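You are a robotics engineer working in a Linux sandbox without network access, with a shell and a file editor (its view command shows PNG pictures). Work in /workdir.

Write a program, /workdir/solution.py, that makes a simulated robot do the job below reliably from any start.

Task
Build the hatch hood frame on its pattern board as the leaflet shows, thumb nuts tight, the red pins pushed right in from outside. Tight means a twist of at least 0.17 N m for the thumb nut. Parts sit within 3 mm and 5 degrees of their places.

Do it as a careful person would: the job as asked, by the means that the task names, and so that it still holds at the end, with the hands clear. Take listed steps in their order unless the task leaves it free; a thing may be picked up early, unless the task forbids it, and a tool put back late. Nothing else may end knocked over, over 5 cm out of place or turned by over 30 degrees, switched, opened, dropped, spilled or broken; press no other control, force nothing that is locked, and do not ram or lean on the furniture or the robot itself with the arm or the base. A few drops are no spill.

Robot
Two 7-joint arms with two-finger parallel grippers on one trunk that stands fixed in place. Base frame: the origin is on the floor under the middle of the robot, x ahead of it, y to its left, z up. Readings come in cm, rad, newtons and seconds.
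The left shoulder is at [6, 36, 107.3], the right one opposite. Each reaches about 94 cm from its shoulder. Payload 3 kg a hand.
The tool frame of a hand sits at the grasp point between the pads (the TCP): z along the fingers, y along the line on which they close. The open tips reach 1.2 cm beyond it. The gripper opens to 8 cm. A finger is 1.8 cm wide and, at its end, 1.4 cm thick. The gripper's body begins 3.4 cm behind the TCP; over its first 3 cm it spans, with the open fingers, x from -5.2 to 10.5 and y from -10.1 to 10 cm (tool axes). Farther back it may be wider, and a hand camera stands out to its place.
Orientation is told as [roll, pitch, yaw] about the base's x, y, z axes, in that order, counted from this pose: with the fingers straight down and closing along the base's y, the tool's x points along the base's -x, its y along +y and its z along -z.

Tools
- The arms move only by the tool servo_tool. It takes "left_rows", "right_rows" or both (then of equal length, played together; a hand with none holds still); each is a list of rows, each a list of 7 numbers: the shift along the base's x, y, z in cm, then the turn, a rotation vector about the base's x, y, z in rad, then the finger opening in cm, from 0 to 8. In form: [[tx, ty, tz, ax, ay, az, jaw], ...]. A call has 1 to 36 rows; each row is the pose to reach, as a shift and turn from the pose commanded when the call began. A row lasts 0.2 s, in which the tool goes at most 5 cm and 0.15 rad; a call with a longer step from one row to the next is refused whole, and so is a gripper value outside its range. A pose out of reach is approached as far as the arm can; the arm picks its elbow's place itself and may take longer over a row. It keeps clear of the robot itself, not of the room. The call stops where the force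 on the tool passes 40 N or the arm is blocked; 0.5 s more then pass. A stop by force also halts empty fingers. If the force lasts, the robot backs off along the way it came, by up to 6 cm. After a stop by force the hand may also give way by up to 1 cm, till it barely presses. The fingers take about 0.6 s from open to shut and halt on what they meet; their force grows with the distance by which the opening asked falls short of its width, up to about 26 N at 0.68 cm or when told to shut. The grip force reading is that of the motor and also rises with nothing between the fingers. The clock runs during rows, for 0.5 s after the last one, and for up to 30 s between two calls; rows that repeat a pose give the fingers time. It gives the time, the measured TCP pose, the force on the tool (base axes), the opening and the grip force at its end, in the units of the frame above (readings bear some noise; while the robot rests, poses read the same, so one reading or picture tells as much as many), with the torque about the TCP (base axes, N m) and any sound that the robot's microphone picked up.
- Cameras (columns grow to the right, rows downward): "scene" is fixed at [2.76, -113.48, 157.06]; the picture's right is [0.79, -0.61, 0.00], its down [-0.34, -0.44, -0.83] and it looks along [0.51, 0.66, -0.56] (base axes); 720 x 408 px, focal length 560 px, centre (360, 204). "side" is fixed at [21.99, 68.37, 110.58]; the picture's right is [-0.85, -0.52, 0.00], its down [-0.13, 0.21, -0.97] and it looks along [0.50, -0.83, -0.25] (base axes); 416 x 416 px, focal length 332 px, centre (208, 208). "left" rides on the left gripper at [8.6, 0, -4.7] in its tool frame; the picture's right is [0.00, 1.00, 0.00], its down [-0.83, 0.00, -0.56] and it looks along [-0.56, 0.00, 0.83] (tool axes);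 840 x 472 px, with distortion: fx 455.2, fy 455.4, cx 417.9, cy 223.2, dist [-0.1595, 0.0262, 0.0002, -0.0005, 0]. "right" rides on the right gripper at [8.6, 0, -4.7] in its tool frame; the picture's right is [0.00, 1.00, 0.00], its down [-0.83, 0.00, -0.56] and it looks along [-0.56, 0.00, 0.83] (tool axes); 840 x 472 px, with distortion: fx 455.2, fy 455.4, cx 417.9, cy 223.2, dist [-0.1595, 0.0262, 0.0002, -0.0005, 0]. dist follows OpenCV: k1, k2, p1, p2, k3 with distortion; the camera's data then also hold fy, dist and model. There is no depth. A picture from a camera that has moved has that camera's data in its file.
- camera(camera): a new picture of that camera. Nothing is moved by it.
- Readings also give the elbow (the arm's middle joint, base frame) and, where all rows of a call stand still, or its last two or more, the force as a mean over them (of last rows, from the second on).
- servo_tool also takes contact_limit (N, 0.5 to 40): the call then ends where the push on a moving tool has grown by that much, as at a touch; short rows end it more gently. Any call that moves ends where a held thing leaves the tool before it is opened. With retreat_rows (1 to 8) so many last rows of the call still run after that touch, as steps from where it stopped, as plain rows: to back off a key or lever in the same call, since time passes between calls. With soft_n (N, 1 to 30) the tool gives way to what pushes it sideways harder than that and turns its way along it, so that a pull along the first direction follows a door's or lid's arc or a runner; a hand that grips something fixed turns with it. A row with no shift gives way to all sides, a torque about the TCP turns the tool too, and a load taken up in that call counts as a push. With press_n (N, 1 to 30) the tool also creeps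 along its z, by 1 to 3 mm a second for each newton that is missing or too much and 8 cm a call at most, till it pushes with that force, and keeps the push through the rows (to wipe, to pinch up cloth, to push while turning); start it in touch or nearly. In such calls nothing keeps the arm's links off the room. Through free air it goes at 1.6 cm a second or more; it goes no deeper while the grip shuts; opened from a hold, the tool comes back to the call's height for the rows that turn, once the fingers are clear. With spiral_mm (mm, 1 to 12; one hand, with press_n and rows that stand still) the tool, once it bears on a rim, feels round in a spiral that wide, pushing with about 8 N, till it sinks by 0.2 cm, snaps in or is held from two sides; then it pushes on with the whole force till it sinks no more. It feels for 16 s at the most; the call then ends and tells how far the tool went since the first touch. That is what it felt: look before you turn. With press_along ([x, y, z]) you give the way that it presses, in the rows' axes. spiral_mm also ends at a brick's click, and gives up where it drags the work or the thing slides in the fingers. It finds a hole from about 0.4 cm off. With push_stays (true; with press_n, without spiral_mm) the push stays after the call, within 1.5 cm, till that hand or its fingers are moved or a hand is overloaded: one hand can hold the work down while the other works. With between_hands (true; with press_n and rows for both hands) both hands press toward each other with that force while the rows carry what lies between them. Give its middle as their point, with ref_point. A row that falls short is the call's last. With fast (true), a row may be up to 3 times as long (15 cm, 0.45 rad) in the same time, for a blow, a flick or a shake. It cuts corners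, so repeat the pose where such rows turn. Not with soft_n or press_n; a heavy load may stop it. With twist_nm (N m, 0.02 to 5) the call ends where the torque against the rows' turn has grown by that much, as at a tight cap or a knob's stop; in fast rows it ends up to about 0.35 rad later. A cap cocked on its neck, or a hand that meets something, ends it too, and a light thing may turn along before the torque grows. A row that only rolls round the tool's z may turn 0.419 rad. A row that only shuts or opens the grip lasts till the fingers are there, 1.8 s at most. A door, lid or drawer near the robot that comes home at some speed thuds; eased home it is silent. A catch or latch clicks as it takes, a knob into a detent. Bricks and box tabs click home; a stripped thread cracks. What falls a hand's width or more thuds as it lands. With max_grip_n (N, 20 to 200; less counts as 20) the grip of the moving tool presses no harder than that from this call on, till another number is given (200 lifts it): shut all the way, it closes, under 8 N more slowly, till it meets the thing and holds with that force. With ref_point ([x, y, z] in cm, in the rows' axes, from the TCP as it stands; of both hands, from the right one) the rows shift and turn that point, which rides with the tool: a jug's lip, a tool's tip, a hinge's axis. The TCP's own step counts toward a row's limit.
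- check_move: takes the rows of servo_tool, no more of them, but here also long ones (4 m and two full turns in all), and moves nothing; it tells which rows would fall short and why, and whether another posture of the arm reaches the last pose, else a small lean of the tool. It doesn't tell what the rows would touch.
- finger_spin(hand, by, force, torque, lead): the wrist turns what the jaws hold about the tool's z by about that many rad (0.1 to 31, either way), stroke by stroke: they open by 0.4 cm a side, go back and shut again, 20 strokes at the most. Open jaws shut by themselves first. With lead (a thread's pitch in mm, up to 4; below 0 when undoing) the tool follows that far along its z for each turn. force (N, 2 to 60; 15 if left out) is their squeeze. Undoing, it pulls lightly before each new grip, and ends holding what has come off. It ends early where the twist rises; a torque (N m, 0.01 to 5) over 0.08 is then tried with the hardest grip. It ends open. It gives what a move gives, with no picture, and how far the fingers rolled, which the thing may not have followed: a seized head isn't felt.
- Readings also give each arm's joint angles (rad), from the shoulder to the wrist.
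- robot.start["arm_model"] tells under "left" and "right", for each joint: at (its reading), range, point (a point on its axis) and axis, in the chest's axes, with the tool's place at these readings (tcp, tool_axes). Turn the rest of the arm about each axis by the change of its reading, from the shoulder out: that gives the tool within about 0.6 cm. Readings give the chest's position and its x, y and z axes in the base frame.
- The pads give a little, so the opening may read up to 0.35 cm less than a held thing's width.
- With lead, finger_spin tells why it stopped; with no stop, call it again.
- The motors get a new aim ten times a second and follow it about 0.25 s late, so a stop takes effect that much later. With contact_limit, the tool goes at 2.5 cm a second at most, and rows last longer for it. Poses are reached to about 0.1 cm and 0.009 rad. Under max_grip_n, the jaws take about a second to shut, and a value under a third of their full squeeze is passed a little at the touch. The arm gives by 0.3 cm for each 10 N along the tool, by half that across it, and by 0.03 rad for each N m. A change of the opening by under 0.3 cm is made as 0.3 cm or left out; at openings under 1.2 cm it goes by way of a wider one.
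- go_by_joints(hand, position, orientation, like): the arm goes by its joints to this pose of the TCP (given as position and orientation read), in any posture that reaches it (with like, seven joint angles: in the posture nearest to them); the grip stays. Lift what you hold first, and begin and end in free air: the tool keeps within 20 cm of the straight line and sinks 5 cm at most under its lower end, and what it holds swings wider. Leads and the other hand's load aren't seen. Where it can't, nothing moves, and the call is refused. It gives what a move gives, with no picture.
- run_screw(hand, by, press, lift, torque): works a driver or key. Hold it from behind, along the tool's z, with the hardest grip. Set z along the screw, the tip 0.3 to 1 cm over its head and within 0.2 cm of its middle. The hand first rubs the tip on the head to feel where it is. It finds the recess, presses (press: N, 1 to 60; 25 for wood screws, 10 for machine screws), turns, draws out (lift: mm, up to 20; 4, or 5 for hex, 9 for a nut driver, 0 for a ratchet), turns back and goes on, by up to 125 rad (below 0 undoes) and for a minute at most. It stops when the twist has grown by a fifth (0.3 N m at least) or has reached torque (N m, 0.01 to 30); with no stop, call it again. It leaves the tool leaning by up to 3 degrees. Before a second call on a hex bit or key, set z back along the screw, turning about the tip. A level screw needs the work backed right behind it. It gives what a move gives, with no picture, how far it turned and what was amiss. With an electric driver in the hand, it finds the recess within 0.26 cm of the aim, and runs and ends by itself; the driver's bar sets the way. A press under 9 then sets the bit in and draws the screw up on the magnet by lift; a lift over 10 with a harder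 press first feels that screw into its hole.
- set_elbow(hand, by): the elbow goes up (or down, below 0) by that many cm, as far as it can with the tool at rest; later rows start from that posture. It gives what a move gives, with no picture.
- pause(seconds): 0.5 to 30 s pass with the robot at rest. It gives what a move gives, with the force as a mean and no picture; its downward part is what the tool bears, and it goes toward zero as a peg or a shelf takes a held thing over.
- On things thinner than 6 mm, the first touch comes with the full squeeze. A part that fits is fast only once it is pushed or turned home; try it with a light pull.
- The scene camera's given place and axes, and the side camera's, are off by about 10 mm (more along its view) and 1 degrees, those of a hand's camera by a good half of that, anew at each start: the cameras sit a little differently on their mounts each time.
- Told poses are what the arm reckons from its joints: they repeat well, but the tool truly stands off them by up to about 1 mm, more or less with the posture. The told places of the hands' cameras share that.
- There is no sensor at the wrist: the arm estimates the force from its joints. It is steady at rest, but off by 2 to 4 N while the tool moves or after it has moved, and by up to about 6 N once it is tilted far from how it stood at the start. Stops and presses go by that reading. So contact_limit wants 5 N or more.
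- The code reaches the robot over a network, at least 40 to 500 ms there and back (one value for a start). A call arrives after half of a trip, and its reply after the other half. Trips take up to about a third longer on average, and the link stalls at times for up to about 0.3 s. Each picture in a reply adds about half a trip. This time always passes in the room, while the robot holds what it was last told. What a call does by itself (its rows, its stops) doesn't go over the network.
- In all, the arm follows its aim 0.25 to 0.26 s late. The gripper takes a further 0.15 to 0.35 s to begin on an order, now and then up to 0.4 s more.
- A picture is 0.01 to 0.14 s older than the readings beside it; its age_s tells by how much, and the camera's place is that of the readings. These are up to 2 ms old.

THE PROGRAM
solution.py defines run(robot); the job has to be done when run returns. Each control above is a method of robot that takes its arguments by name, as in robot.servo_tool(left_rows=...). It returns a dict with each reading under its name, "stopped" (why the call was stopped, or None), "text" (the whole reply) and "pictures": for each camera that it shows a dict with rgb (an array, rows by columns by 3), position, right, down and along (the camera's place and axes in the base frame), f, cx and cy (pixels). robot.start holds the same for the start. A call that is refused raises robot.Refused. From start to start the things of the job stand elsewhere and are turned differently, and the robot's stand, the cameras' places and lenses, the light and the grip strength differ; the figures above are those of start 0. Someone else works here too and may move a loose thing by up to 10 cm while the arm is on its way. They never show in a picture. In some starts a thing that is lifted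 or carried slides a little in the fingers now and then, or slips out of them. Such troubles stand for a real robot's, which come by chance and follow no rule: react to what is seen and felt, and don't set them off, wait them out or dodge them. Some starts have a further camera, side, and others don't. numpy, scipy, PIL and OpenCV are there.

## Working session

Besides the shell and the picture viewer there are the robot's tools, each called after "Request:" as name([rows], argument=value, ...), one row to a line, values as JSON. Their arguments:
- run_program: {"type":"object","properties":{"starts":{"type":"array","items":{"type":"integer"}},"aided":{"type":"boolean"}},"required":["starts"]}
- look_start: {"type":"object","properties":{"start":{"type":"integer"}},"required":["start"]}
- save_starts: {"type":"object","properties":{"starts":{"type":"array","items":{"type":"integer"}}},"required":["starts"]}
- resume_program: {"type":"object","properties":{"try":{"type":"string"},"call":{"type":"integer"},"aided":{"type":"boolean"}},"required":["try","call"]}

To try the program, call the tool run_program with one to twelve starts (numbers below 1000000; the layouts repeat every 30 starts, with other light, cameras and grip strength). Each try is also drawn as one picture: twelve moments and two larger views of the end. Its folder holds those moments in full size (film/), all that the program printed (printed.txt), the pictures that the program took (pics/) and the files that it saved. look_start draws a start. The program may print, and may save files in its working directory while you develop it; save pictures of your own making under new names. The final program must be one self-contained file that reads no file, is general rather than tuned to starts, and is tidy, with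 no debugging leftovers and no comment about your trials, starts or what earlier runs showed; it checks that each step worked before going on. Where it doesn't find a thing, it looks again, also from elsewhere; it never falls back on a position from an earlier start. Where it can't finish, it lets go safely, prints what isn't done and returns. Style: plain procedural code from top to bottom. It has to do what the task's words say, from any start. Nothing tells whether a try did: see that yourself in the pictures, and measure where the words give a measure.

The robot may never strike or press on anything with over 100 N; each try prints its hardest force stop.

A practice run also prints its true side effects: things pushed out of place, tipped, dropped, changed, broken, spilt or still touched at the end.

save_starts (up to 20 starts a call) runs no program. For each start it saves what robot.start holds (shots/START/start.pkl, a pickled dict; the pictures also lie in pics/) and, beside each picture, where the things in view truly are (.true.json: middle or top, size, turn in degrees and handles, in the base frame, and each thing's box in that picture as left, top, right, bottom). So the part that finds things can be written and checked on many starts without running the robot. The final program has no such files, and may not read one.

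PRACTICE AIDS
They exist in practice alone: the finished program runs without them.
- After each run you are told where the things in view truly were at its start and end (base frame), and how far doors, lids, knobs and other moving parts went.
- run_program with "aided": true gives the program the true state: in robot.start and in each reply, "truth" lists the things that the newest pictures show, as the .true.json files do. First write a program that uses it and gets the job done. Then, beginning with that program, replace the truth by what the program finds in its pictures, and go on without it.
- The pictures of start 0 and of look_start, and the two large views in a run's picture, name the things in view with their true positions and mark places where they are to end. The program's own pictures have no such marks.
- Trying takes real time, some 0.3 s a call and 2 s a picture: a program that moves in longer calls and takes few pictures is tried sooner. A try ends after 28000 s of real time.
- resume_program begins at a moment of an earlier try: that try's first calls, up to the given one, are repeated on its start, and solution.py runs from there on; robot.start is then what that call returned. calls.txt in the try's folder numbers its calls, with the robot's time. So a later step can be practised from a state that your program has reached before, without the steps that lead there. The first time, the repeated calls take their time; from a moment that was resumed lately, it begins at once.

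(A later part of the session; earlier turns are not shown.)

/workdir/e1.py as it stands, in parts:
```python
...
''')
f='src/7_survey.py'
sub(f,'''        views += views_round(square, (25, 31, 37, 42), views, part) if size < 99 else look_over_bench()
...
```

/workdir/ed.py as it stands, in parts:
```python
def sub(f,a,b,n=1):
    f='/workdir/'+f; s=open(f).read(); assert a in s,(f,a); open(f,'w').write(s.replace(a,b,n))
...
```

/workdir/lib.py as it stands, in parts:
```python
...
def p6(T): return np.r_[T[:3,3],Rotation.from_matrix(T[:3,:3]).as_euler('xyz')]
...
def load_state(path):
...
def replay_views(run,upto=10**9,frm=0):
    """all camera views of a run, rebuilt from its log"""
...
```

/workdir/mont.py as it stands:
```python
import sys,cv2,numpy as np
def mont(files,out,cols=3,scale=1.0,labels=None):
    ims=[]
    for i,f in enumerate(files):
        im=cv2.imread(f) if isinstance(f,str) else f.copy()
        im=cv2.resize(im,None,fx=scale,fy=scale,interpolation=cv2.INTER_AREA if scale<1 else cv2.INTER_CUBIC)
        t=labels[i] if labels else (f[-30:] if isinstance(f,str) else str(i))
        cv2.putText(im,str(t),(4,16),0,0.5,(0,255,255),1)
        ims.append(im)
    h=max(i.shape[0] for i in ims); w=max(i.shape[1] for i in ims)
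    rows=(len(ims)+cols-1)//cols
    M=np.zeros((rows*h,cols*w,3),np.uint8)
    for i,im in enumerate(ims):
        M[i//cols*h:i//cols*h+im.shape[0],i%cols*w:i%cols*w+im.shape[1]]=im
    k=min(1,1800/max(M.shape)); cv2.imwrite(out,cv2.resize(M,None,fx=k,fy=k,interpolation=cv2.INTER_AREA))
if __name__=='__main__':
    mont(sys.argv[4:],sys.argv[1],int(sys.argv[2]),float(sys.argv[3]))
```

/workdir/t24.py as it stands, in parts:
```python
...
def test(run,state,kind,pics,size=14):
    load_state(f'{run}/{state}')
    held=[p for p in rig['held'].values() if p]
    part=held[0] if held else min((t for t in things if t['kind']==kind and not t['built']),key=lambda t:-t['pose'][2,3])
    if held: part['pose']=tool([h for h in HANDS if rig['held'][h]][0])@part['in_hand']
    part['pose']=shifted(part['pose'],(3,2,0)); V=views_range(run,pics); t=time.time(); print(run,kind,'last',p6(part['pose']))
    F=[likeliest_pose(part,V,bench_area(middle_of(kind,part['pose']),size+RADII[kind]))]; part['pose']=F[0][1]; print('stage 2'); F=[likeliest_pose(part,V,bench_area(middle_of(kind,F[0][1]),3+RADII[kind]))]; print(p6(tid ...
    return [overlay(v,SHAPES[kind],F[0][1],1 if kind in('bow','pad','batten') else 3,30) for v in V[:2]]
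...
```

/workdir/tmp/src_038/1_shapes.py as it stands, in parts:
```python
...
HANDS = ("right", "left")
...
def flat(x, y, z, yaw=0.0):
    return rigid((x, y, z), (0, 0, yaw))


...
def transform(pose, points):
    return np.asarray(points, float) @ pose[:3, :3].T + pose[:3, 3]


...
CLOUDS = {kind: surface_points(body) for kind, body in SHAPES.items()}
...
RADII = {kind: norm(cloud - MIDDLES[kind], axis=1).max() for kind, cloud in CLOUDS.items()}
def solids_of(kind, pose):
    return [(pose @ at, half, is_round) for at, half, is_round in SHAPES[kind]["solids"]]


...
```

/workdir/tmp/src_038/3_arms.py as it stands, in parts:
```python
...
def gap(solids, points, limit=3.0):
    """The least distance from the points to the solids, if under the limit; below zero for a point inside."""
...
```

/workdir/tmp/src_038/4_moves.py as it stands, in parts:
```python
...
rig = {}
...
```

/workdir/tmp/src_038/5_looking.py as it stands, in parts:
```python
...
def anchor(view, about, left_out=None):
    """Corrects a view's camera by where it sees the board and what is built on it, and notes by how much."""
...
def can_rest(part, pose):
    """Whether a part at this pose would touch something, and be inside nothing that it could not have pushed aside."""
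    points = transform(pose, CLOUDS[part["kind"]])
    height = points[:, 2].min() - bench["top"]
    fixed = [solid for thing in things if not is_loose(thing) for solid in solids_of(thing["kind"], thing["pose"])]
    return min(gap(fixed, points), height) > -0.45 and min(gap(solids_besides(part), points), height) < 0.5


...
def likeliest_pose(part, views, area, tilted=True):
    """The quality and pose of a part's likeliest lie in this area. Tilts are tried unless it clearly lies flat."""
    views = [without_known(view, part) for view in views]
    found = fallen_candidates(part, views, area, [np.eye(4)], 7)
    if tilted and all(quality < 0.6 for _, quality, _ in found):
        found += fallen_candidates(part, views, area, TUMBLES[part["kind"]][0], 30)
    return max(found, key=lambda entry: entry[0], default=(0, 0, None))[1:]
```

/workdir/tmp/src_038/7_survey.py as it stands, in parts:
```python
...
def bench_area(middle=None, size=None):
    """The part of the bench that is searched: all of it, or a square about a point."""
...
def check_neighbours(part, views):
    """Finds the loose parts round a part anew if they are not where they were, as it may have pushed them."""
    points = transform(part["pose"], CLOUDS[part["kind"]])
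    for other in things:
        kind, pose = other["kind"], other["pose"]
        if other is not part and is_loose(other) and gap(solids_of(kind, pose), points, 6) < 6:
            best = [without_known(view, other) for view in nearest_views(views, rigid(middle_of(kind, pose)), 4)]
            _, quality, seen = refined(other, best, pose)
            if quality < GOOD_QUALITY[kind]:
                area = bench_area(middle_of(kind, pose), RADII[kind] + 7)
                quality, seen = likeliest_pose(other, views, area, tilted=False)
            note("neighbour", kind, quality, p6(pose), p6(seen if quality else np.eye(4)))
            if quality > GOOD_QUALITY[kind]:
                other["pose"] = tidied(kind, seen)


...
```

View /workdir/runs/038_start15/film/11_3180s.png

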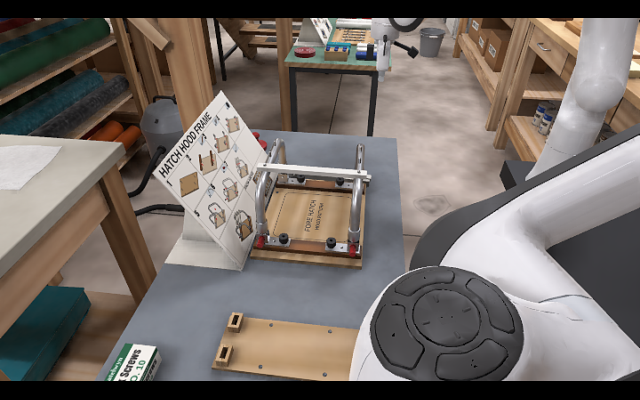

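```bash
cd /workdir && cat src/6_planning.py
```

```text
# ---------------------------------------------------------------- choosing grips
# A grip holds the hand's pose in the part's frame, the width between the fingers, a cost, and its
# use: to "fit" the part under the hand's own camera, to fit it "watched" by the other hand's
# camera, only to "shift" it to a better place, only to "drag" it there, to "right" it after a fall,
# or to "pluck" or "push" it from a spot where no proper grip gets at it.

SLIDING = ("drag", "push")
RANDOM = np.random.default_rng(0)


def make_grip(point, width, use, yaw, pitch, roll=0.0, cost=0.0, tips=True, slack=1.2):
    """With tips, the point gives the height of the lower corner of the finger tips."""
    pose = flat(*point, yaw) @ rigid(turn=roll * X) @ rigid(turn=pitch * Y) @ FINGERS_DOWN
    if tips:
        pose = shifted(pose, (1.2 * np.cos(pitch) + 0.9 * abs(np.sin(pitch))) * Z - 0.6 * pose[:3, 2] * (1, 1, 0))
    cost += 2 * (pitch ** 2 + roll ** 2) + 1.5 * (use == "watched") + 1.5 * max(0.0, 1.2 - slack)
    return {"pose": pose, "width": width, "opening": width + slack, "use": use, "cost": cost}


def pad_grips(yaw):
    """Across the pad, or on one of its pegs to drag it."""
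    for x, pitch, slack in itertools.product((0, 2.5, -3, 5, -5), np.arange(-6, 7, 2) / 10, (1.2, 0.6)):
        use = "fit" if 0 <= x <= 2.5 and pitch > -0.45 else "shift"
        yield make_grip((x if yaw else -x, 0, 0.2), 3.6, use, yaw, pitch, cost=0.2 * abs(x), slack=slack)
    for s, askew, pitch in itertools.product(SIGNS, np.arange(2, 9) * pi / 10, (-0.55, -0.42, -0.3, 0, 0.3)):
        yield make_grip((s * 8.3, 0, PAD_THICKNESS + 0.1), 0.5, "drag", yaw + askew, pitch, cost=1.0)


def batten_grips(yaw):
    """Across the batten, or at one of its ends to drag it."""
    for x, pitch, slack in itertools.product((4.5, 6, 0, -4.5, 9, -9), np.arange(-6, 7, 2) / 10, (1.2, 0.6)):
        use = "fit" if 4 <= x <= 6 and pitch > -0.35 else "shift"
        yield make_grip((x if yaw else -x, 0, 0.2), 2.0, use, yaw, pitch, cost=0.2 * abs(x - 4.5), slack=slack)
    for s, askew, pitch in itertools.product(SIGNS, (0, 0.4, -0.4), (-0.5, 0, 0.4, 0.7)):
        yield make_grip((s * 11.8, 0, 0.2), 2.0 + 1.5 * abs(askew), "drag", yaw + askew, pitch, cost=1.0 + abs(askew))


def mount_grips(yaw):
    """Across the fork or along it. To drag the mount, also on its plate, or askew."""
    for pitch in np.arange(-5, 10) / 10:
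        use = "fit" if yaw == 0 and pitch > -0.45 else "watched"
        yield make_grip((FORK_OFFSET, 0, 0.9), 2 * FORK_HALF_WIDTH, use, yaw, pitch)
    for pitch in np.arange(-5, 10) / 10:
        yield make_grip((FORK_OFFSET, 0, 1.3), 2.72, "shift", yaw + pi / 2, pitch, cost=0.5)
    on_plate = [((-0.3, 0, 0.06), 2.8 + abs(askew), askew) for askew in (0, 0.35, -0.35)]
    on_fork = [((FORK_OFFSET, 0, 1.3), 3.1, askew) for askew in (0.4, 0.8, 1.2, -0.4, -0.8, -1.2)]
    for pitch, (point, width, askew) in itertools.product((0.45, 0.6, 0.75, 0.9), on_plate + on_fork):
        yield make_grip(point, width, "drag", yaw + askew, pitch, cost=1.0 + abs(askew))
    for s, pitch in itertools.product(SIGNS, (0.6, 0.7, 0.8)):
        yield make_grip((FORK_OFFSET + s * 1.9, 0, 0.8), 2.72, "drag", yaw + pi / 2, pitch, cost=2.0, slack=5.0)


def pin_grips(yaw):
    """Across the head, or from end to end as a last resort."""
    for pitch in np.arange(-3, 8) / 10:
        use = "fit" if yaw and pitch > 0 else "shift"
        yield make_grip((-1.75, 0, 0.12 - PIN_RADIUS), 2 * PIN_RADIUS, use, yaw, pitch)
    for pitch in np.arange(-4, 7, 2) / 10:
        yield make_grip((-0.09, 0, 0.12 - PIN_RADIUS), 4.93, "shift", yaw + pi / 2, pitch, cost=5.0, slack=0.8)


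def bow_grips(yaw):
    """On the top, over the middle peg or between two pegs."""
    for y, pitch, roll in itertools.product((0, 2.75, -2.75), (0, 0.15, -0.15, 0.3), np.arange(-5, 6) / 10):
        if y or abs(roll) < 0.25:
            yield make_grip((0, y, BOW_HEIGHT), 2.18, "watched", yaw + pi / 2, pitch, roll, 0.2 * abs(y), tips=False)


def nut_grips(yaw):
    """Round the knob, from any side."""
    for turn, pitch in itertools.product(np.arange(8) * pi / 8, (0, 0.25, -0.25, 0.35, -0.35)):
        yield make_grip((0, 0, 1.9), 2.35, "fit", yaw + turn, pitch, cost=8 * abs(pitch), tips=False)


GRIPS = {kind: [*grips(0.0), *grips(pi)] for kind, grips in (
    ("pad", pad_grips), ("batten", batten_grips), ("mount", mount_grips),
    ("nut", nut_grips), ("pin", pin_grips), ("bow", bow_grips))}

# Where a part can be pinched from any side: the point, the line on which the fingers close, and the width.
PINCHES = {"pad": [((x, 0, 0.6), (0, np.cos(a), np.sin(a)), 3.6 * np.cos(a) + PAD_THICKNESS * abs(np.sin(a)))
                   for x in (0, 4, -4, 10.5, -10.5) for a in (0, 0.3, -0.3, 0.55, -0.55, pi / 2)],
           "batten": [((x, 0, 0.5), line, width)
                      for x in (0, 4, -4, 8, -8, 11.5, -11.5) for line, width in ((Y, 2.0), (Z, 1.05))],
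           "mount": [((FORK_OFFSET, 0, 2.2), X, 2.72), ((FORK_OFFSET, 0, 2.0), Y, 2 * FORK_HALF_WIDTH),
                     *[((x, 0, 0.25), Y, 2.8) for x in (-0.4, 2.5, FORK_OFFSET)]],
           "nut": [((0, 0, 1.05), line, 2.35) for line in (X, Y, X + Y, X - Y)] + [((0, 0, 1.0), Z, NUT_HEIGHT)],
           "pin": [((-1.75, 0, 0), line, 2 * PIN_RADIUS) for line in (Y, Z, Y + Z, Y - Z)] + [((-0.09, 0, 0), X, 4.93)],
           "bow": [((0, y, BOW_HEIGHT), np.cos(a) * X + np.sin(a) * Z, 2.18)
                   for y in (2.75, -2.75) for a in np.arange(0, pi, 0.15)]}


def righting_grips(kind):
    poses = [(frame(point, s * np.array(line)) @ rigid(turn=pi / 2 * X) @ rigid(turn=angle * Y), width)
             for point, line, width in PINCHES[kind] for s in SIGNS for angle in np.arange(0, 2 * pi, 0.1)]
    return [{"pose": backed_off(pose, back), "width": width, "opening": width + 1.2, "use": "right",
             "cost": 2 * back + 0.1 * norm(pose[:3, 3] - MIDDLES[kind])}
            for pose, width in poses for back in (0, 0.5, 0.9) if kind != "bow" or abs(pose[1, 2]) < 0.4 and back < 0.9]


def plucking_grips(part):
    """Pinches from above that are narrow, and at random off-centre and askew."""
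    kind, found = part["kind"], []
    from_above = [grip for grip in righting_grips(kind) if (part["pose"] @ grip["pose"])[2, 2] < -0.3]
    for proper in RANDOM.choice(from_above, 12000):
        aside, askew = RANDOM.uniform(-0.7, 0.7), RANDOM.normal(0, RANDOM.uniform(0.1, 0.5), 3)
        pose = proper["pose"] @ rigid(aside * X, askew)
        x, y, z = transform(inv(pose), CLOUDS[kind]).T
        span = y[(np.abs(x) < 1.1) & (z < 1.3) & (np.abs(y) < 4)]
        if len(span) > 9:
            found.append({"pose": pose @ rigid((span.min() + span.max()) / 2 * Y), "use": "pluck",
                          "width": np.ptp(span), "opening": np.ptp(span) + 0.5,
                          "cost": proper["cost"] + abs(aside) + 3 * norm(askew[::2])})
    return found


failures = []  # the hands and their poses where the present step has gone wrong, or has been left to chance


def backed_off(pose, by=4.5):
    return pose @ rigid(-by * Z)


def strain(hand, pose, opening, points, way):
    """The cost of having the open hand at this pose and shifting it by way; infinite if it can't, or keeps failing."""
    alike = sum(hand == other and distance(pose, there) < 3 and norm(turn_between(pose, there)) < 0.25
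                for other, there in failures)
    if alike > 2 or not all(reachable(hand, one) for one in (pose, shifted(pose, way), backed_off(pose))):
        return np.inf
    least = np.inf
    for other in (pose, shifted(pose, way), backed_off(pose)):
        least = min(least, room(hand, other, opening, points))
        if least < 0:
            return np.inf
    _, wrist, span, _, bend = posture(hand, pose)
    awkward = (0.01 * span + 0.12 * max(0.0, span - 68) ** 2 + max(0.0, 0.3 - bend) + wrist[2, 1] ** 2 / 2
               + 0.3 * crampedness(hand, pose))
    return max(0.0, 0.8 - least) + awkward + 0.4 * alike ** 2


def usable_grips(kind, place, pairs, surroundings):
    """The cost of each of these pairs of hand and grip number that is possible with the part at this place."""
    points = np.vstack([surroundings, transform(place["pose"], CLOUDS[kind])])
    costs = {}
    for hand, k in pairs:
        grip = GRIPS[kind][k]
        effort = strain(hand, place["pose"] @ grip["pose"], grip["opening"], points, place["way"])
        if effort < np.inf:
            costs[hand, k] = grip["cost"] / 2 + effort
    return costs


def first_usable(kind, place, pairs, surroundings):
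    """As usable_grips, but goes through the pairs only until some are possible."""
    for k in range(0, min(len(pairs), 60), 10):
        costs = usable_grips(kind, place, pairs[k:k + 10], surroundings)
        if costs:
            return costs
    return {}


def is_cornered(part):
    """Whether no proper grip gets at a part to lift it."""
    pairs = [(hand, k) for hand in HANDS for k, grip in enumerate(GRIPS[part["kind"]]) if grip["use"] != "drag"]
    return not usable_grips(part["kind"], part, pairs, clouds(part))


def lies_free(kind, pose, points, margin):
    """Whether a part at this pose keeps the margin from all that stands higher than its bottom."""
    solids = solids_of(kind, pose)
    return gap(solids, points[points[:, 2] > lowest(solids) + 0.25], margin + 0.1) > margin


def can_slide(kind, start, end, points):
    return (abs(end[2, 3] - start[2, 3]) < 0.5 and norm(turn_between(start, end)) < 0.5
            and all(lies_free(kind, between_poses(start, end, t), points, 0.3) for t in (0.3, 0.5, 0.7)))


def plan(part, goals, uses, stops=()):
    """The possible moves of a part: to one of the goals, or with stops to one from which a goal can be reached.

    A goal or stop holds a pose and the way from there to where the part is free. A move holds
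    the cost, the part, the hand, the grip and the goal or stop. Uses tells which grips may fit the part.
    """
    kind, grips, points = part["kind"], GRIPS[part["kind"]], clouds(part)
    pairs = list(itertools.product(HANDS, range(len(grips))))
    fitting = [pair for pair in pairs if grips[pair[1]]["use"] in uses]
    if not stops:
        taking = usable_grips(kind, part, fitting, points)
        return [(taking[hand, k] + cost, part, hand, grips[k], goal)
                for goal in goals for (hand, k), cost in usable_grips(kind, goal, taking, points).items()]
    ending, moves = {}, []
    for goal in goals:
        for pair, cost in usable_grips(kind, goal, fitting, points).items():
            ending[pair] = min(cost, ending.get(pair, np.inf))
    taking = usable_grips(kind, part, pairs, points) if ending else {}
    lifting = [pair for pair in pairs if grips[pair[1]]["use"] != "drag"]
    lifting.sort(key=lambda pair: grips[pair[1]]["cost"])
    for stop in stops if taking else ():
        if lies_free(kind, stop["pose"], points, 0.8):
            slides = can_slide(kind, part["pose"], stop["pose"], points)
            movers = [pair for pair in sorted(taking, key=taking.get) if slides or grips[pair[1]]["use"] != "drag"]
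            arriving = first_usable(kind, stop, movers, points)
            leaving = first_usable(kind, stop, sorted(ending, key=ending.get) if arriving else [], points)
            if arriving and not leaving and not any(pair in taking for pair in lifting):
                leaving = first_usable(kind, stop, lifting, points)
            onward = min([cost + ending.get(pair, 20) for pair, cost in leaving.items()], default=np.inf)
            moves += [(2 + taking[hand, k] + cost + onward, part, hand, grips[k], stop)
                      for (hand, k), cost in arriving.items() if leaving]
    return moves


def release(kind, grip, up):
    """The tilt that has this axis of a part upward, and how far the part falls if the grip lets it go so."""
    tilt = rigid(turn=unit(cross(up, Z)) * np.arccos(min(up[2], 1)))
    solids = robot_solids("right", tilt @ grip["pose"], grip["opening"])
    return tilt, max(0.0, lowest(solids_of(kind, tilt)) - min(lowest(solids[:6]) - 0.1, lowest(solids[6:-4]) - 0.45))


def releases(part, grip):
    """Releases that leave a part nearer to upright, each with its cost. A plucked part is let go as it lay.

    An overturned pad comes round in stages: onto its pegs and an edge, onto that edge, and onto its bottom.
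    """
    kind, up, lying = part["kind"], part["pose"][2, :3], tilt_of(part["pose"])
    line, gain = X if kind in ("pad", "batten") else grip["pose"][:3, 1], {"pad": 0.4, "nut": 1.0}.get(kind, 0.6)
    wanted = np.clip(lying - gain, 0.01, pi if kind == "pad" and lying > 2.9 else 1.7)
    ups = [Z] + [transform(rigid(turn=angle * axis), up) for axis in (unit(cross(up, Z)), line, -line)
                 for angle in np.arange(gain + 0.05, 2.0, 0.1) if kind != "bow"]
    for new_up in [up] if grip["use"] == "pluck" else [one for one in ups if one[2] > np.cos(wanted)]:
        if new_up @ grip["pose"][:3, 2] < -0.35:
            tilt, fall = release(kind, grip, new_up)
            if fall <= {"bow": 0, "pad": 4.5}.get(kind, 2.5):
                yield 4 * tilt_of(tilt) + (6 if kind == "pad" else 2) * fall, tilt, fall


def pinches(part, grips):
    """The ways to take hold of a fallen part: cost, hand and grip, the cheapest first."""
    points = np.vstack([clouds(part), transform(part["pose"], CLOUDS[part["kind"]])])
    found = [(grip["cost"] + strain(hand, part["pose"] @ grip["pose"], grip["opening"], points, part["way"]),
              hand, grip) for grip in grips for hand in HANDS]
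    return sorted((option for option in found if option[0] < np.inf), key=lambda option: option[0])


def plan_righting(part, grips):
    """Moves that set a fallen part down in the open: upright, or as nearly so as the grip can."""
    kind, points, moves = part["kind"], clouds(part), []
    options = [(taking + cost, hand, grip, tilt, fall)
               for taking, hand, grip in pinches(part, grips) for cost, tilt, fall in releases(part, grip)]
    places = [stop["pose"] for stop in resting_places(part) if lies_free(kind, stop["pose"], points, 1.2)]
    for cost, hand, grip, tilt, fall in sorted(options, key=lambda option: option[0])[:150]:
        for place in places if len(moves) < 60 else ():
            pose = place @ rigid(MIDDLES[kind]) @ tilt @ rigid(-MIDDLES[kind])
            pose = shifted(pose, (lowest(solids_of(kind, place)) + fall - lowest(solids_of(kind, pose))) * Z)
            effort = strain(hand, pose @ grip["pose"], grip["opening"], points, 2 * Z)
            if effort < np.inf:
                effort += 0.02 * distance(pose, part["pose"])
                moves.append((cost + effort, part, hand, grip, {"pose": pose, "way": 2 * Z}))
    return moves


def plan_plucking(part):
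    moves = plan_righting(part, plucking_grips(part))
    return [option for option in moves if distance(option[-1]["pose"], part["pose"]) > 5]


def plan_pushing(part):
    """Moves in which the shut fingers come down behind a part, and push it a little way toward the open."""
    kind, pose, points, moves = part["kind"], part["pose"], clouds(part), []
    own, fingers = transform(pose, CLOUDS[kind]), shape(solids=finger_solids(0))
    bottom, top = own[:, 2].min(), own[:, 2].max()
    standing = points[points[:, 2] > bottom + 0.25]
    for angle in np.arange(12) * pi / 6 if kind != "bow" else ():
        way = transform(flat(0, 0, 0, angle), X)
        gaps = [gap(solids_of(kind, shifted(pose, length * way)), standing) for length in (1, 2, 3, 4)]
        for _ in range(300 if min(gaps) > -0.1 and on_bench(own + 4 * way) else 0):
            at = hand_pose(0 * Z, RANDOM.uniform(0, 2 * pi), RANDOM.normal(0, (0.45, 0.45, 0)))
            height = RANDOM.uniform(bottom, top - 0.15)
            aim = own[own[:, 2] > height].mean(0) - transform(at, 1.2 * Z)
            at = shifted(at, (*aim[:2], height - lowest(placed(at, fingers)["solids"])))
            while gap(placed(at, fingers)["solids"], own) < 0.1:
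                at = shifted(at, -0.15 * way)
            cost = 5 * max(0.0, height + 0.7 - top) + 0.5 * (height - bottom) + 2 * at[2, 2] - 2 * gaps[-1]
            grip = {"pose": inv(pose) @ at, "width": 0.0, "opening": 0.0, "use": "push"}
            for hand in HANDS:
                effort = strain(hand, at, 0.0, points, 4 * way) + strain(hand, at, 0.0, points, 2 * way)
                if effort < np.inf:
                    moves.append((cost + effort, part, hand, grip, {"pose": shifted(pose, 4 * way), "way": 0 * Z}))
    return moves


def props(bow):
    """Places where a bow can lean with its top on what is built, so that a finger gets under it."""
    points, side = clouds(bow), -np.sign(bow["pose"][2, 0])
    frame_points = np.vstack([transform(thing["pose"], CLOUDS[thing["kind"]]) for thing in things if thing["built"]])
    for x, y, yaw in itertools.product(np.arange(-22, 3, 3), np.arange(-31, 32, 3), np.arange(16) * pi / 8):
        standing = bench["board"] @ flat(x, y, -BOARD_THICKNESS, yaw)
        top_ends = transform(standing, [(side * 14, s * 4, 3.5) for s in SIGNS])
        if stands_on_both_feet(standing) and gap([rod_solid(*top_ends, 1)], frame_points) < 0.1:
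            leaning = [standing @ rigid(np.sin(tilt) * Z, side * tilt * Y) for tilt in np.arange(1.1, 1.45, 0.02)]
            free = list(itertools.takewhile(lambda pose: lies_free("bow", pose, points, 0.1), leaning))
            bar = transform(inv(free[-1]), frame_points) - BOW_HEIGHT * Z if free else np.zeros((0, 3))
            bearing = bar[np.hypot(bar[:, 0], bar[:, 2]) < 1.55, 1]
            if len(bearing) and bearing.min() < 3 and bearing.max() > -3:
                yield {"pose": free[-1], "way": 3 * Z}


def plan_propping(part):
    """Moves that lean a bow that lies flat on what is built, from where it can be taken to stand upright."""
    points, takes, moves = clouds(part), pinches(part, righting_grips("bow"))[:30], []
    pairs = list(itertools.product(HANDS, range(len(GRIPS["bow"]))))
    for stop in props(part) if takes else ():
        arriving = [(cost + strain(hand, stop["pose"] @ grip["pose"], grip["opening"], points, stop["way"]), hand, grip)
                    for cost, hand, grip in takes]
        arriving = [option for option in arriving if option[0] < np.inf]
        onward = min(usable_grips("bow", stop, pairs if arriving else [], points).values(), default=10)
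        moves += [(cost + onward, part, hand, grip, stop) for cost, hand, grip in arriving]
    return moves


def plan_clearing(part):
    """Moves that take a loose neighbour of a part well away from it. The nearest neighbour costs least."""
    points, moves = transform(part["pose"], CLOUDS[part["kind"]]), []
    for other in things:
        kind = other["kind"]
        wanted, apart = 5 if kind in ("mount", "bow") else 3, gap(solids_of(kind, other["pose"]), points, 5)
        if other is not part and is_loose(other) and apart < wanted:
            others = clouds(other)
            stops = [stop for stop in resting_places(other) if lies_free(kind, stop["pose"], others, 1.5)
                     and lies_free(kind, stop["pose"], points, wanted + 0.5)]
            moves += [(cost + 3 * apart, *rest) for cost, *rest in plan(other, stops, ["fit", "watched", "shift"])]
    return moves


MATING_SPOTS = {"bow": [(x, s * STUD_Y, z) for s in SIGNS for x in (-1, 1) for z in (0, 1.5, -2, -3.5)],
                "mount": [(x, y, z) for x in (-1, 1, 3) for y in (-1, 1) for z in (PLATE_THICKNESS, -2)]}


def can_watch(part, hand, grip, pose):
    """Whether the other hand has a near viewpoint while this one holds the part at the pose."""
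    holder, kind = within_reach(hand, pose @ grip["pose"]), part["kind"]
    points = np.vstack([clouds(part), transform(pose, CLOUDS[kind]), round_arm(hand, holder, grip["width"], True)])
    blockers = solids_near(pose, part) + robot_solids(hand, holder, grip["width"])
    return bool(viewpoints(OTHER[hand], transform(pose, MATING_SPOTS[kind]), (16, 22, 28, 33), points, blockers))


def has_way(part, hand, grip, goal):
    """Whether the hand can get to the part, and on from there to the goal, with a bow in sight of the other hand."""
    start, load = part["pose"] @ grip["pose"], solids_of(part["kind"], inv(grip["pose"]))
    above = shifted(goal["pose"], goal["way"] + 1.5 * Z)
    if part["kind"] == "bow" and "final" in goal and not can_watch(part, hand, grip, above):
        return False
    if route(hand, parking_pose(hand), backed_off(start), grip["opening"], clouds(), fussy=False) is None:
        return False
    start, end = shifted(start, part["way"]), within_reach(hand, above @ grip["pose"])
    return grip["use"] in SLIDING or route(hand, start, end, grip["width"], clouds(part), load, fussy=False) is not None


def resting_places(part):
    """Places where a part can be put down to be taken anew: near where it lies, on the board and beside it."""
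    kind, board = part["kind"], bench["board"]
    on_board, yaws = [(-2, y) for y in (0, 4)], np.arange(8) * pi / 4
    beside = [(-18.5, y) for y in (-18, -6, 4, 14, 23)] + [(-6, -26), (-14, -40)]
    if kind in ("pad", "batten"):
        beside, yaws = [(x, y) for x in (-4, 0, 4) for y in (22, -24, -30)], [0, pi]
    if kind == "bow":
        on_board, beside = [(0, 0)], beside + [(x, y) for x in (-8, -2) for y in (21, 25, 29, -21)]
    centred = rigid({"mount": -2.7 * X, "pin": PIN_RADIUS * Z}.get(kind, 0 * X))
    poses = [board @ flat(*spot, z, yaw) @ centred for spots, z in ((on_board, 0), (beside, -BOARD_THICKNESS))
             for spot in spots for yaw in yaws]
    if tilt_of(part["pose"]) < 0.01 and lowest(solids_of(kind, part["pose"])) < bench["top"] + 0.5:
        nearby = [shifted(part["pose"], (x, y, 0)) for x in (-9, -5, 0) for y in (-7.5, -5, -2.5, 0, 3, 6) if x or y]
        poses += [pose for pose in nearby if on_bench(transform(pose, CLOUDS[kind]))]
    if kind == "bow":
        poses = [pose for pose in poses if stands_on_both_feet(pose)]
    return [{"pose": pose, "way": 2 * Z} for pose in poses]


def stands_on_both_feet(bow):
    feet = transform(bow, [(1.5 * sx, sy * (STUD_Y + 1), 0) for sx, sy in CORNERS])
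    return on_bench(feet) and all(abs(floor_under(foot) - foot[2]) < 0.2 for foot in feet)


def on_bench(points):
    """Whether the points lie within the part of the bench's top that the kit has been seen to cover."""
    return (points[:, :2] > bench["covered"][0]).all() and (points[:, :2] < bench["covered"][1]).all()
```

```bash
cd /workdir && sed -n '/^def candidates/,$p' src/5_looking.py; grep -n "leaflet" src/1_shapes.py; awk '/CHAOS drop/{f=1} f' runs/038_start6/notes.txt | grep -E 'TROUBLE|found|neighbour|CHAOS|truth|built' | head -14 | cut -c1-260
```

```text
def candidates(kind, views, count):
    """Places where a thing of this kind may stand on the bench, each with its quality, the best first."""
    half_turn = np.arange(-pi / 2, pi / 2, 0.02)
    yaws = {"nut": [0.0], "weight": [0.0], "pad": half_turn, "batten": half_turn,
            "rack": np.arange(-0.5, 0.5, 0.02)}.get(kind, np.arange(-pi, pi, 0.1))
    found = []
    for pose, _ in search(SHAPES[kind], views, bench_area(), bench["top"] + PIN_RADIUS * (kind == "pin"), yaws, count):
        blockers, best = solids_near(pose), nearest_views(views, pose, 4)
        if colour_share(kind, best, pose, blockers) > 0.1:
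            pose, quality, seen = fit_pose(SHAPES[kind], best, pose, resting_spread(kind), blockers)
            found.append((quality * colour_share(kind, best, pose, blockers) * min(1, seen / 60), rested(kind, pose)))
    return sorted(found, key=lambda entry: -entry[0])


def all_tilts(rolls, pitches):
    return [rigid(turn=pitch * Y) @ rigid(turn=roll * X) for roll in rolls for pitch in pitches]


# How a part that has fallen may lie: its tilts, and the step between the yaws that are tried with each.
TUMBLES = {"pad": (all_tilts((0, 0.3, -0.3, pi / 2, 2.7, pi), np.arange(-6, 7) * 0.045), 0.04),
           "batten": (all_tilts((0, 0.4, -0.4, pi / 2), np.arange(0, 1.1, 0.04)), 0.04),
           "mount": (all_tilts((*np.arange(-5, 6) * 0.35, pi), np.arange(-5, 6) * 0.12) + all_tilts([0], [1.65]), 0.12),
           "nut": (all_tilts([0], (0, 0.3, 1.07, 1.3, 1.57, 2.85, pi)), 0.25),
           "pin": (all_tilts([0], np.arange(-7, 8) * 0.2), 0.15),
           "bow": (all_tilts(np.arange(-2, 3) * 0.08, (0, 0.1, 0.2, *np.arange(0.3, 1.9, 0.1))), 0.06)}


def is_loose(thing):
    return thing["kind"] in TUMBLES and not thing["built"]


def solids_besides(part):
    return [solid for thing in things if thing is not part for solid in solids_of(thing["kind"], thing["pose"])]


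def without_known(view, part):
    """The view with the edges of all other things blanked, and with those things hiding what is behind them."""
    mask = np.ones(view["image"].shape[:2], np.float32)
    for thing in (thing for thing in things if thing is not part):
        to_camera = inv(view["eye"]) @ thing["pose"]
        points, tangents = outline(SHAPES[thing["kind"]], inv(to_camera)[:3, 3])
        ends = np.stack([transform(to_camera, points + s * 0.2 * tangents) for s in SIGNS], 1)
        lines = np.rint(project(view, ends[in_picture(view, ends, -20).all(1)])).astype(np.int32)
        cv2.polylines(mask, lines, False, 0, 6)
    return {**view, "open": mask, "arms": view["arms"] + grown(solids_besides(part), -0.35)}


def in_colour_of(kind, view):
    """The view blurred wherever it is far from the colour of a part whose colour is telling."""
    if kind not in ("nut", "pin", "batten"):
        return view
    image = smoothed(view)
    near = cv2.dilate(cv2.erode(np.float32(COLOURS[kind](*cv2.split(image))), np.ones((5, 5))), np.ones((21, 21)))
    near = cv2.blur(near, (9, 9))[..., None]
    return {**view, "image": near * image + (1 - near) * cv2.blur(image, (31, 31))}


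def can_rest(part, pose):
    """Whether a part at this pose would touch something, and be inside nothing that it could not have pushed aside."""
    points = transform(pose, CLOUDS[part["kind"]])
    height = points[:, 2].min() - bench["top"]
    fixed = [solid for thing in things if not is_loose(thing) for solid in solids_of(thing["kind"], thing["pose"])]
    return min(gap(fixed, points), height) > -0.45 and min(gap(solids_besides(part), points), height) < 0.5


def tidied(kind, pose):
    """The pose with a round part's y axis level, and without a tilt that is too slight to be real."""
    if kind == "pin" and abs(pose[2, 0]) < 0.95:
        level = unit(cross(Z, pose[:3, 0]))
        pose = frame(pose[:3, 3], cross(pose[:3, 0], level), level)
    if tilt_of(pose) < 0.3 / RADII[kind]:
        pose = flat(*middle_of(kind, pose), yaw_of(pose)) @ rigid(-MIDDLES[kind])
    elif kind == "nut" and tilt_of(pose) < 2.8:
        pose = frame(pose[:3, 3], pose[:3, 2], cross(Z, pose[:3, 2]))
    return rested(kind, pose)


def level_axes(pose, about):
    """Axes that lie along those of the base at this point, in the frame of the pose."""
    return inv(pose) @ rigid(about)


def refined(part, views, pose):
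    """Fits a fallen part from a rough pose. Returns a rank, the quality and the pose."""
    kind, middle = part["kind"], middle_of(part["kind"], pose)
    spread, blockers = np.repeat([1, 1 / RADII[kind]], 3), solids_near(pose, part)
    for size in (0.25, 0.08):
        pose, quality, seen = fit_pose(SHAPES[kind], views, pose, size * spread, blockers, level_axes(pose, middle))
    usual = 1 + len(views) * len(outline(SHAPES[kind], np.array([9, 9, 30]))[0])
    quality *= colour_share(kind, views, pose, []) * min(1, seen / (0.35 * usual)) * can_rest(part, pose)
    note("  cand", quality, seen, usual, colour_share(kind, views, pose, []), can_rest(part, pose), p6(pose))
    return (quality - 0.6 * LEAST_QUALITY[kind]) * np.sqrt(seen), quality, pose


def fallen_candidates(part, views, area, lies, count):
    """Poses in which a part may have come to rest: where it was thought to be, or in the area with one of these tilts.

    More than count are tried as long as none fits well.
    """
    kind, top, surface = part["kind"], bench["top"], KDTree(CLOUDS[part["kind"]])
    tinted, scale, peaks = [in_colour_of(kind, view) for view in views], 4.5 if kind == "bow" else 7, []
    for levels in [(top, top + 4.2)] + [(top + 18, top + 21)] * (kind == "batten"):
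        peaks += search_tilted(SHAPES[kind], tinted, area, levels, lies, np.arange(0, 2 * pi, TUMBLES[kind][1]), scale)
    tried, found = [], []
    for pose in [part["pose"], *part["hints"]] + [pose for _, pose in sorted(peaks, key=lambda peak: -peak[0])[:500]]:
        if len(found) >= count * (1 if any(quality > GOOD_QUALITY[kind] for _, quality, _ in found) else 5):
            break
        if all(surface.query(transform(inv(other) @ pose, CLOUDS[kind]))[0].max() > 0.5 for other in tried):
            tried.append(pose)
            best = nearest_views(views, rigid(middle_of(kind, pose)), 4)
            if colour_share(kind, best, pose, []) > 0.3:
                found.append(refined(part, best, pose))
    return found


def likeliest_pose(part, views, area, tilted=True):
    """The quality and pose of a part's likeliest lie in this area. Tilts are tried unless it clearly lies flat."""
    views = [without_known(view, part) for view in views]
    found = fallen_candidates(part, views, area, [np.eye(4)], 7)
    if tilted and all(quality < 0.6 for _, quality, _ in found):
        found += fallen_candidates(part, views, area, TUMBLES[part["kind"]][0], 30)
    return max(found, key=lambda entry: entry[0], default=(0, 0, None))[1:]
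277:def leaflet_shape():
278:    """The leaning leaflet, from its lower edge."""
284:          "weight": weight_shape(), "leaflet": leaflet_shape(),
 155    362 p56 CHAOS drop mount 21 [ 86.57 -24.    82.53]
 155    362 p56 TROUBLE the right hand was stopped on its way
 155    362 p56 truth [84.3, 2.0, 78.0]/-90.0 [80.9, -32.4, 75.7]/111.0 [77.3, -51.6, 75.6]/-108.0 [90.8, -50.0, 75.6]/93.0
 167    410 p60 found mount 0.445 [ 89.296 -18.943  76.285  -0.853  -0.014  -1.58 ]
 167    410 p60 neighbour batten 0.476 [ 76.003 -32.501  74.086   0.      0.     -0.001] [ 75.845 -33.51   74.161   0.002   0.003  -0.081]
 182    452 p65 built mount True [-0.021 -0.032 -0.055] [ 0.001 -0.     0.002]
 182    452 p65 truth [84.3, 2.0, 78.0]/-90.0 [80.9, -32.4, 75.7]/111.0 [84.3, -23.9, 78.0]/-90.0 [90.8, -50.0, 75.6]/93.0
 191    475 p66 CHAOS drop mount 26 [67.85 -5.15 82.67]
 191    475 p66 TROUBLE the right hand was stopped on its way
 191    475 p66 truth [84.3, 2.0, 78.0]/-90.0 [80.9, -32.4, 75.7]/111.0 [84.3, -23.9, 78.0]/-90.0 [73.1, -10.1, 76.8]/93.0
 203    525 p70 found mount 0.597 [ 75.813 -10.02   75.299  -0.002  -0.     -3.091]
 220    593 p75 found mount 0.625 [76.872 -9.174 75.29  -0.006  0.001  2.771]
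 227    610 p76 TROUBLE the right hand was stopped on its way
 227    610 p76 truth [84.3, 2.0, 78.0]/-90.0 [80.9, -32.4, 75.7]/111.0 [84.3, -23.9, 78.0]/-90.0 [74.7, -7.3, 76.8]/69.0
```

```bash
cd /workdir && cat lib.py | head -80; cat exp/rec.py; cat exp/go.py; sed -n 1,60p build.py; ls runs/038_start6/*.pkl runs/038_start15/*.pkl
```

```text
import glob,pickle
for f in sorted(glob.glob('/workdir/src/[0-9]*.py')):
    exec(compile(open(f).read(),f,'exec'))
np.set_printoptions(suppress=True,linewidth=200,precision=3)
from mont import mont
def overlay(view,body,pose,zoom=2,pad=15,blockers=(),crop=True,col=(0,255,0),im=None):
    P,_=visible_edges(view,body,pose,blockers); uv=project(view,transform(inv(view['eye'])@pose,P))
    img=np.clip(view['image'],0,255).astype(np.uint8)[...,::-1]
    lo,hi=np.array([0,0]),np.array(img.shape[1::-1])
    if crop and len(uv): lo=np.maximum(uv.min(0)-pad,0).astype(int); hi=np.minimum(uv.max(0)+pad,hi).astype(int)
    if im is None: im=cv2.resize(img[lo[1]:hi[1],lo[0]:hi[0]],None,fx=zoom,fy=zoom,interpolation=cv2.INTER_CUBIC)
    for u in (uv-lo+.5)*zoom-.5: cv2.circle(im,(int(u[0]*16),int(u[1]*16)),14,col,-1,cv2.LINE_AA,4)
    return im
def p6(T): return np.r_[T[:3,3],Rotation.from_matrix(T[:3,:3]).as_euler('xyz')]
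def load_views(run):
    from PIL import Image
    V=pickle.load(open(f'/workdir/runs/{run}/views.pkl','rb'))
    files=[f for f in sorted(glob.glob(f'/workdir/runs/{run}/pics/*.png')) if not f.split('/')[-1].startswith('000_')]
    for v,f in zip(V,files):
        v['image']=cv2.GaussianBlur(np.array(Image.open(f).convert('RGB')).astype(np.float32),(0,0),0.7)
        v['gradients']=[cv2.Scharr(v['image'],-1,dx,1-dx,scale=1/32) for dx in (1,0)]
    return V
def note(*a): print(*[round(x,3) if isinstance(x,float) else x for x in a])
def save_state(*a): pass
def show_truth(*a): pass
def load_state(path):
    s=pickle.load(open(f'/workdir/runs/{path}.pkl','rb')); rig.update(s[0]); things[:]=s[1]; bench.update(s[2])
    rig.setdefault('bias',dict.fromkeys(HANDS,np.zeros(3))); rig.setdefault('trail',dict.fromkeys(HANDS,()))
    for t in things:
        t.setdefault('hints',[])
        if t['kind']=='nut': t['way']=LIFTS['nut']*Z
        t.setdefault('way',(3.3 if t['kind'] in('pad','bow') else 2.3)*Z)
        if not t['built'] and t['kind'] in GRIPS: t['pose']=rested(t['kind'],t['pose'])
    blank={'image':np.zeros((472,840,3)),'focal':np.array([455.,455.]),'centre':np.array([418.,223.]),'dist':np.array([-0.16,0.026,0,0,0])}
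    rig['view']={h:blank for h in HANDS}
def pic_files(run):
    n=sum(c[0]=='camera' for c in pickle.load(open(f'/workdir/runs/{run}/log.pkl','rb')))
    return all_pics(run)[-n:]
def all_pics(run): return [f for f in sorted(glob.glob(f'/workdir/runs/{run}/pics/*.png'),key=lambda f:int(f.split('/')[-1].split('_')[0])) if not f.split('/')[-1].startswith('000_')]
def fill(run,v):
    from PIL import Image
    v['image']=np.array(Image.open(pic_files(run)[v['pic']-1]).convert('RGB'))
    return v
def load_fits(run):
    F=[]
    with open(f'/workdir/runs/{run}/fits.pkl','rb') as f:
        while True:
            try: x=pickle.load(f)
            except EOFError: return F
            F+=x if isinstance(x,list) else [x]
def replay_views(run,upto=10**9,frm=0):
    """all camera views of a run, rebuilt from its log"""
    from PIL import Image
    L=pickle.load(open(f'/workdir/runs/{run}/log.pkl','rb')); files=pic_files(run)
    rig['readings']=dict(L[0][2]); rig.setdefault('camera_error',dict.fromkeys(HANDS,np.eye(4))); rig.setdefault('view',{}); V=[]; n=0
    for i,(name,kw,r) in enumerate(L[1:upto+1],1):
        if isinstance(r,str): continue
        rig['readings'].update(r)
        if name=='camera':
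            n+=1
            if i<frm: continue
            h=kw['camera']; rig['pose']={k:read_pose(k) for k in HANDS}
            v=view_from(h,{**r['pictures'][h],'rgb':np.array(Image.open(files[n-1]).convert('RGB'))}); v['pic']=n; v['call']=i; v['toolpose']=read_pose(h); v['truth']=r.get('truth'); V.append(v)
    return V
def dev_run(robot):
    load_state(robot)
    k=sum(t['built'] for t in things)-1
    part=[h for h in rig['held'].values() if h] or [t for t in things if t['kind']==STEPS[k][0] and t['hints'] and not t['built']]
    recover(part[0],{'pose':part[0]['pose'],'way':2*Z},False)
    build(*STEPS[k]); save_state('s%d'%(k+1))
    withdraw()
def dev_run(robot):
    load_state(robot)
    n=sum(t['built'] for t in things)-1
    for k in range(n,len(STEPS)):
        build(*STEPS[k]); save_state('s%d'%(k+1))
    withdraw()
import sys,glob,base64,re,pickle
src=''.join(open(f).read() for f in sorted(glob.glob('/workdir/src/[0-9]*.py')))
args=sys.argv[1:]
if args:
    state=[a for a in args if a.endswith('.pkl')]
    src=src.replace('def run(robot):','def real_run(robot):')+open('/workdir/devkit.py').read()+''.join(open(f).read() for f in args if f.endswith('.py'))
    if state:
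        src+='_STATE=%r\n'%base64.b64encode(open(state[0],'rb').read()); print('resume at call',pickle.load(open(state[0],'rb'))[3:])
else:
    src=re.sub(r'(?m)^ *(note|save_state|show_truth)\(.*\n','',src)
open('/workdir/solution.py','w').write(src)
compile(src,'solution.py','exec'); print(len(src.splitlines()),'lines')
runs/038_start15/crash.pkl
runs/038_start15/fits.pkl
runs/038_start15/log.pkl
runs/038_start15/s0.pkl
runs/038_start15/s1.pkl
runs/038_start15/s10.pkl
runs/038_start15/s11.pkl
runs/038_start15/s12.pkl
runs/038_start15/s13.pkl
runs/038_start15/s14.pkl
runs/038_start15/s15.pkl
runs/038_start15/s16.pkl
runs/038_start15/s17.pkl
runs/038_start15/s2.pkl
runs/038_start15/s3.pkl
runs/038_start15/s4.pkl
runs/038_start15/s5.pkl
runs/038_start15/s6.pkl
runs/038_start15/s7.pkl
runs/038_start15/s8.pkl
runs/038_start15/s9.pkl
runs/038_start15/t1190.pkl
runs/038_start15/t1739.pkl
runs/038_start15/t2552.pkl
runs/038_start15/t2646.pkl
runs/038_start15/t2690.pkl
runs/038_start15/t270.pkl
runs/038_start15/t2735.pkl
runs/038_start15/t2797.pkl
runs/038_start15/t2856.pkl
runs/038_start15/t2909.pkl
runs/038_start15/t2973.pkl
runs/038_start15/t3031.pkl
runs/038_start15/t3087.pkl
runs/038_start15/t3141.pkl
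runs/038_start15/t542.pkl
runs/038_start15/t925.pkl
runs/038_start6/crash.pkl
runs/038_start6/fits.pkl
runs/038_start6/log.pkl
runs/038_start6/s0.pkl
runs/038_start6/s1.pkl
runs/038_start6/s2.pkl
runs/038_start6/s3.pkl
runs/038_start6/s4.pkl
runs/038_start6/s5.pkl
runs/038_start6/t1091.pkl
runs/038_start6/t1402.pkl
runs/038_start6/t154.pkl
runs/038_start6/t1575.pkl
runs/038_start6/t1660.pkl
runs/038_start6/t1818.pkl
runs/038_start6/t362.pkl
runs/038_start6/t475.pkl
runs/038_start6/t610.pkl
runs/038_start6/t704.pkl
runs/038_start6/t859.pkl
runs/038_start6/t944.pkl
```

```bash
cd /workdir && export OMP_NUM_THREADS=1 OPENBLAS_NUM_THREADS=1 && sed -n 270,296p src/1_shapes.py && cat ed.py && grep -n "def anchor" -A32 src/5_looking.py && grep -l "likeliest_pose" t*.py | tail -3
```

```text
def weight_shape():
    """The red weight, which is no part of the job."""
    return join(rod((0, 0, 0), (0, 0, 1.4), 3.7, caps=(True, True)), rod((0, 0, 1.4), (0, 0, 3.8), 1.1),
                rod((0, 0, 3.8), (0, 0, 5.4), 1.5))


def leaflet_shape():
    """The leaning leaflet, from its lower edge."""
    return placed(rigid(turn=0.53 * Y), box((0, 0.6), (-21.2, 21.2), (0, 31.5)))


SHAPES = {"board": board_shape(), "pad": pad_shape(), "mount": mount_shape(), "nut": nut_shape(),
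          "bow": bow_shape(), "pin": pin_shape(), "batten": batten_shape(), "rack": rack_shape(),
          "weight": weight_shape(), "leaflet": leaflet_shape(),
          "unseen": join(*[box((-20, 20), (s * 28, s * 55), (0, 19)) for s in SIGNS])}
CLOUDS = {kind: surface_points(body) for kind, body in SHAPES.items()}
MIDDLES = {kind: cloud.mean(0) for kind, cloud in CLOUDS.items()}
RADII = {kind: norm(cloud - MIDDLES[kind], axis=1).max() for kind, cloud in CLOUDS.items()}


def solids_of(kind, pose):
    return [(pose @ at, half, is_round) for at, half, is_round in SHAPES[kind]["solids"]]


def middle_of(kind, pose):
    return transform(pose, MIDDLES[kind])
def sub(f,a,b,n=1):
    f='/workdir/'+f; s=open(f).read(); assert a in s,(f,a); open(f,'w').write(s.replace(a,b,n))
def fn(f,name,new):
    """replace a top-level def"""
    import re
    f='/workdir/'+f; s=open(f).read(); m=re.search(r'(?ms)^def %s\(.*?(?=^\S|\Z)'%name,s.replace('\n\n\n','\n\n\n')); assert m,name
    old=m.group(0); tail=old[len(old.rstrip('\n')):]
    open(f,'w').write(s[:m.start()]+new.strip('\n')+tail+s[m.end():])
126:def anchor(view, about, left_out=None):
127-    """Corrects a view's camera by where it sees the board and what is built on it, and notes by how much."""
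128-    expected = rigid(rig["bias"][view["hand"]])
129-    assembly = [thing for thing in things if thing["built"] and thing is not left_out]
130-    body = join(*[placed(thing["pose"], SHAPES[thing["kind"]]) for thing in assembly])
131-    body["edges"] = body["edges"][norm(body["edges"][:, :3] - about, axis=1) < 19]
132-    blockers = grown(solids_near(rigid(about), *assembly), 0.4)
133-    seen, quality, _ = fit_pose(body, [view], expected, [0.1, 0.1, 0.1, 0.004, 0.004, 0.004], blockers, rigid(about))
134-    note("anchor", view["hand"], quality, transform(seen, about) - about, turn_between(np.eye(4), seen))
135-    seen = seen if quality > 0.25 else expected
136-    view.update(eye=inv(seen) @ view["eye"], drift=transform(seen, about) - about)
137-    return view
138-
139-
140-def colour_share(kind, views, pose, blockers):
141-    """The share of a few spots on a part that have its colour, times the share of its empty holes that look dark."""
142-    def colours(view, spots, cover=()):
143-        spots = transform(pose, spots)
144-        seen = transform(inv(view["eye"]), spots)
145-        free = in_picture(view, seen) & ~hidden(spots, view["eye"][:3, 3], [*view["arms"], *blockers, *cover], 0.05)
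146-        return sample(smoothed(view), project(view, seen)[None])[0][free]
147-
148-    if kind not in PAINTED:
149-        return 1.0
150-    pegs = [(at, half, is_round) for at, half, is_round in solids_besides(None) if is_round and half[0] < 0.29]
151-    painted, dark, own = [], [], solids_of(kind, pose @ rigid(-0.1 * Z)) + grown(pegs, 0.15)
152-    for view in views:
153-        painted += list(COLOURS[kind](*colours(view, PAINTED[kind]).T))
154-        for centre in HOLES.get(kind, ()) if pose[2, 2] > 0.9 else ():
155-            spots = colours(view, np.add(centre, [(0, 0, 0), (0, 0.7, 0), (0, -0.7, 0)]), own).mean(1)
156-            dark += [spots[0] < 0.8 * spots[1:].min()] if len(spots) == 3 else []
157-    return np.mean(painted or 0) * np.mean(dark + [True])
158-
t36.py
t53.py
t72.py
```

```bash
cd /workdir && export OMP_NUM_THREADS=1 OPENBLAS_NUM_THREADS=1 && python - <<'E'
from ed import *
sub('src/5_looking.py','''def tidied(kind, pose):''','''def may_be_printed(kind, pose):
    """Whether a part at this pose would lie against the leaflet, whose drawings look much like the parts."""
    leaflet = next(thing for thing in things if thing["kind"] == "leaflet")
    return gap(solids_of("leaflet", leaflet["pose"]), transform(pose, CLOUDS[kind])) < 0.6


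def tidied(kind, pose):''')
sub('src/5_looking.py',''' * can_rest(part, pose)
''',''' * can_rest(part, pose)
    quality *= 0.65 if may_be_printed(kind, pose) else 1
''')
sub('src/7_survey.py','''likeliest_pose(other, views, area, tilted=False)''','''likeliest_pose(other, views, area, tilted=kind == part["kind"])''')
sub('src/7_survey.py','''    """Finds the loose parts round a part anew if they are not where they were, as it may have pushed them."""
''','''    """Finds the loose parts round a part anew if they are not where they were, as it may have pushed them.

    One of the same kind may also lie tilted, since the two may have been taken for each other.
    """
''')
E
cat > t90.py <<'E'
import sys,time
from lib import *
import lib
run,state,first,last,kind=sys.argv[1],sys.argv[2],int(sys.argv[3]),int(sys.argv[4]),sys.argv[5]
load_state(f'{run}/{state}')
part=[h for h in rig['held'].values() if h][0]
rig['held']=dict.fromkeys(HANDS)
lib.note=lambda *a: print(*[round(x,3) if isinstance(x,float) else x for x in a]) if a[0] not in('anchor','  cand') else None
V=[v for v in replay_views(run,last,first)]
print([v['pic'] for v in V])
spot=V[0]['toolpose'][:3,3]
if kind=='mount':
    spot=np.array([84.,-24,77.5]); V=[anchor(v,spot) for v in V]
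    t=time.time(); q,p=likeliest_pose(part,V[:2],bench_area(spot,12+RADII[kind])); print('wide',q,p6(p),time.time()-t)
else:
    spot=np.array([73.6,-33,75]); V=[anchor(v,spot) for v in V]
    part['pose']=flat(73.593,-33.323,74.03,3.037)
    t=time.time(); check_neighbours(part,V); print(time.time()-t)
E
python t90.py 038_start6 t362 156 167 mount; python t90.py 038_start15 t2552 1037 1047 batten
```

```text
[57, 58, 59, 60]
wide 0.27125009968521496 [ 89.376 -19.01   76.793  -0.778   0.037  -1.531] 64.16014337539673
[202, 203, 204, 205]
neighbour batten 0.845 [ 75.438 -36.685  74.008   0.      0.      0.006] [ 75.477 -37.093  74.08   -0.006   0.     -0.033]
neighbour batten 0.742 [ 73.663 -32.111  74.008   0.      0.     -0.041] [ 72.965 -30.717  75.019   1.572   0.001   3.007]
82.76637101173401
```

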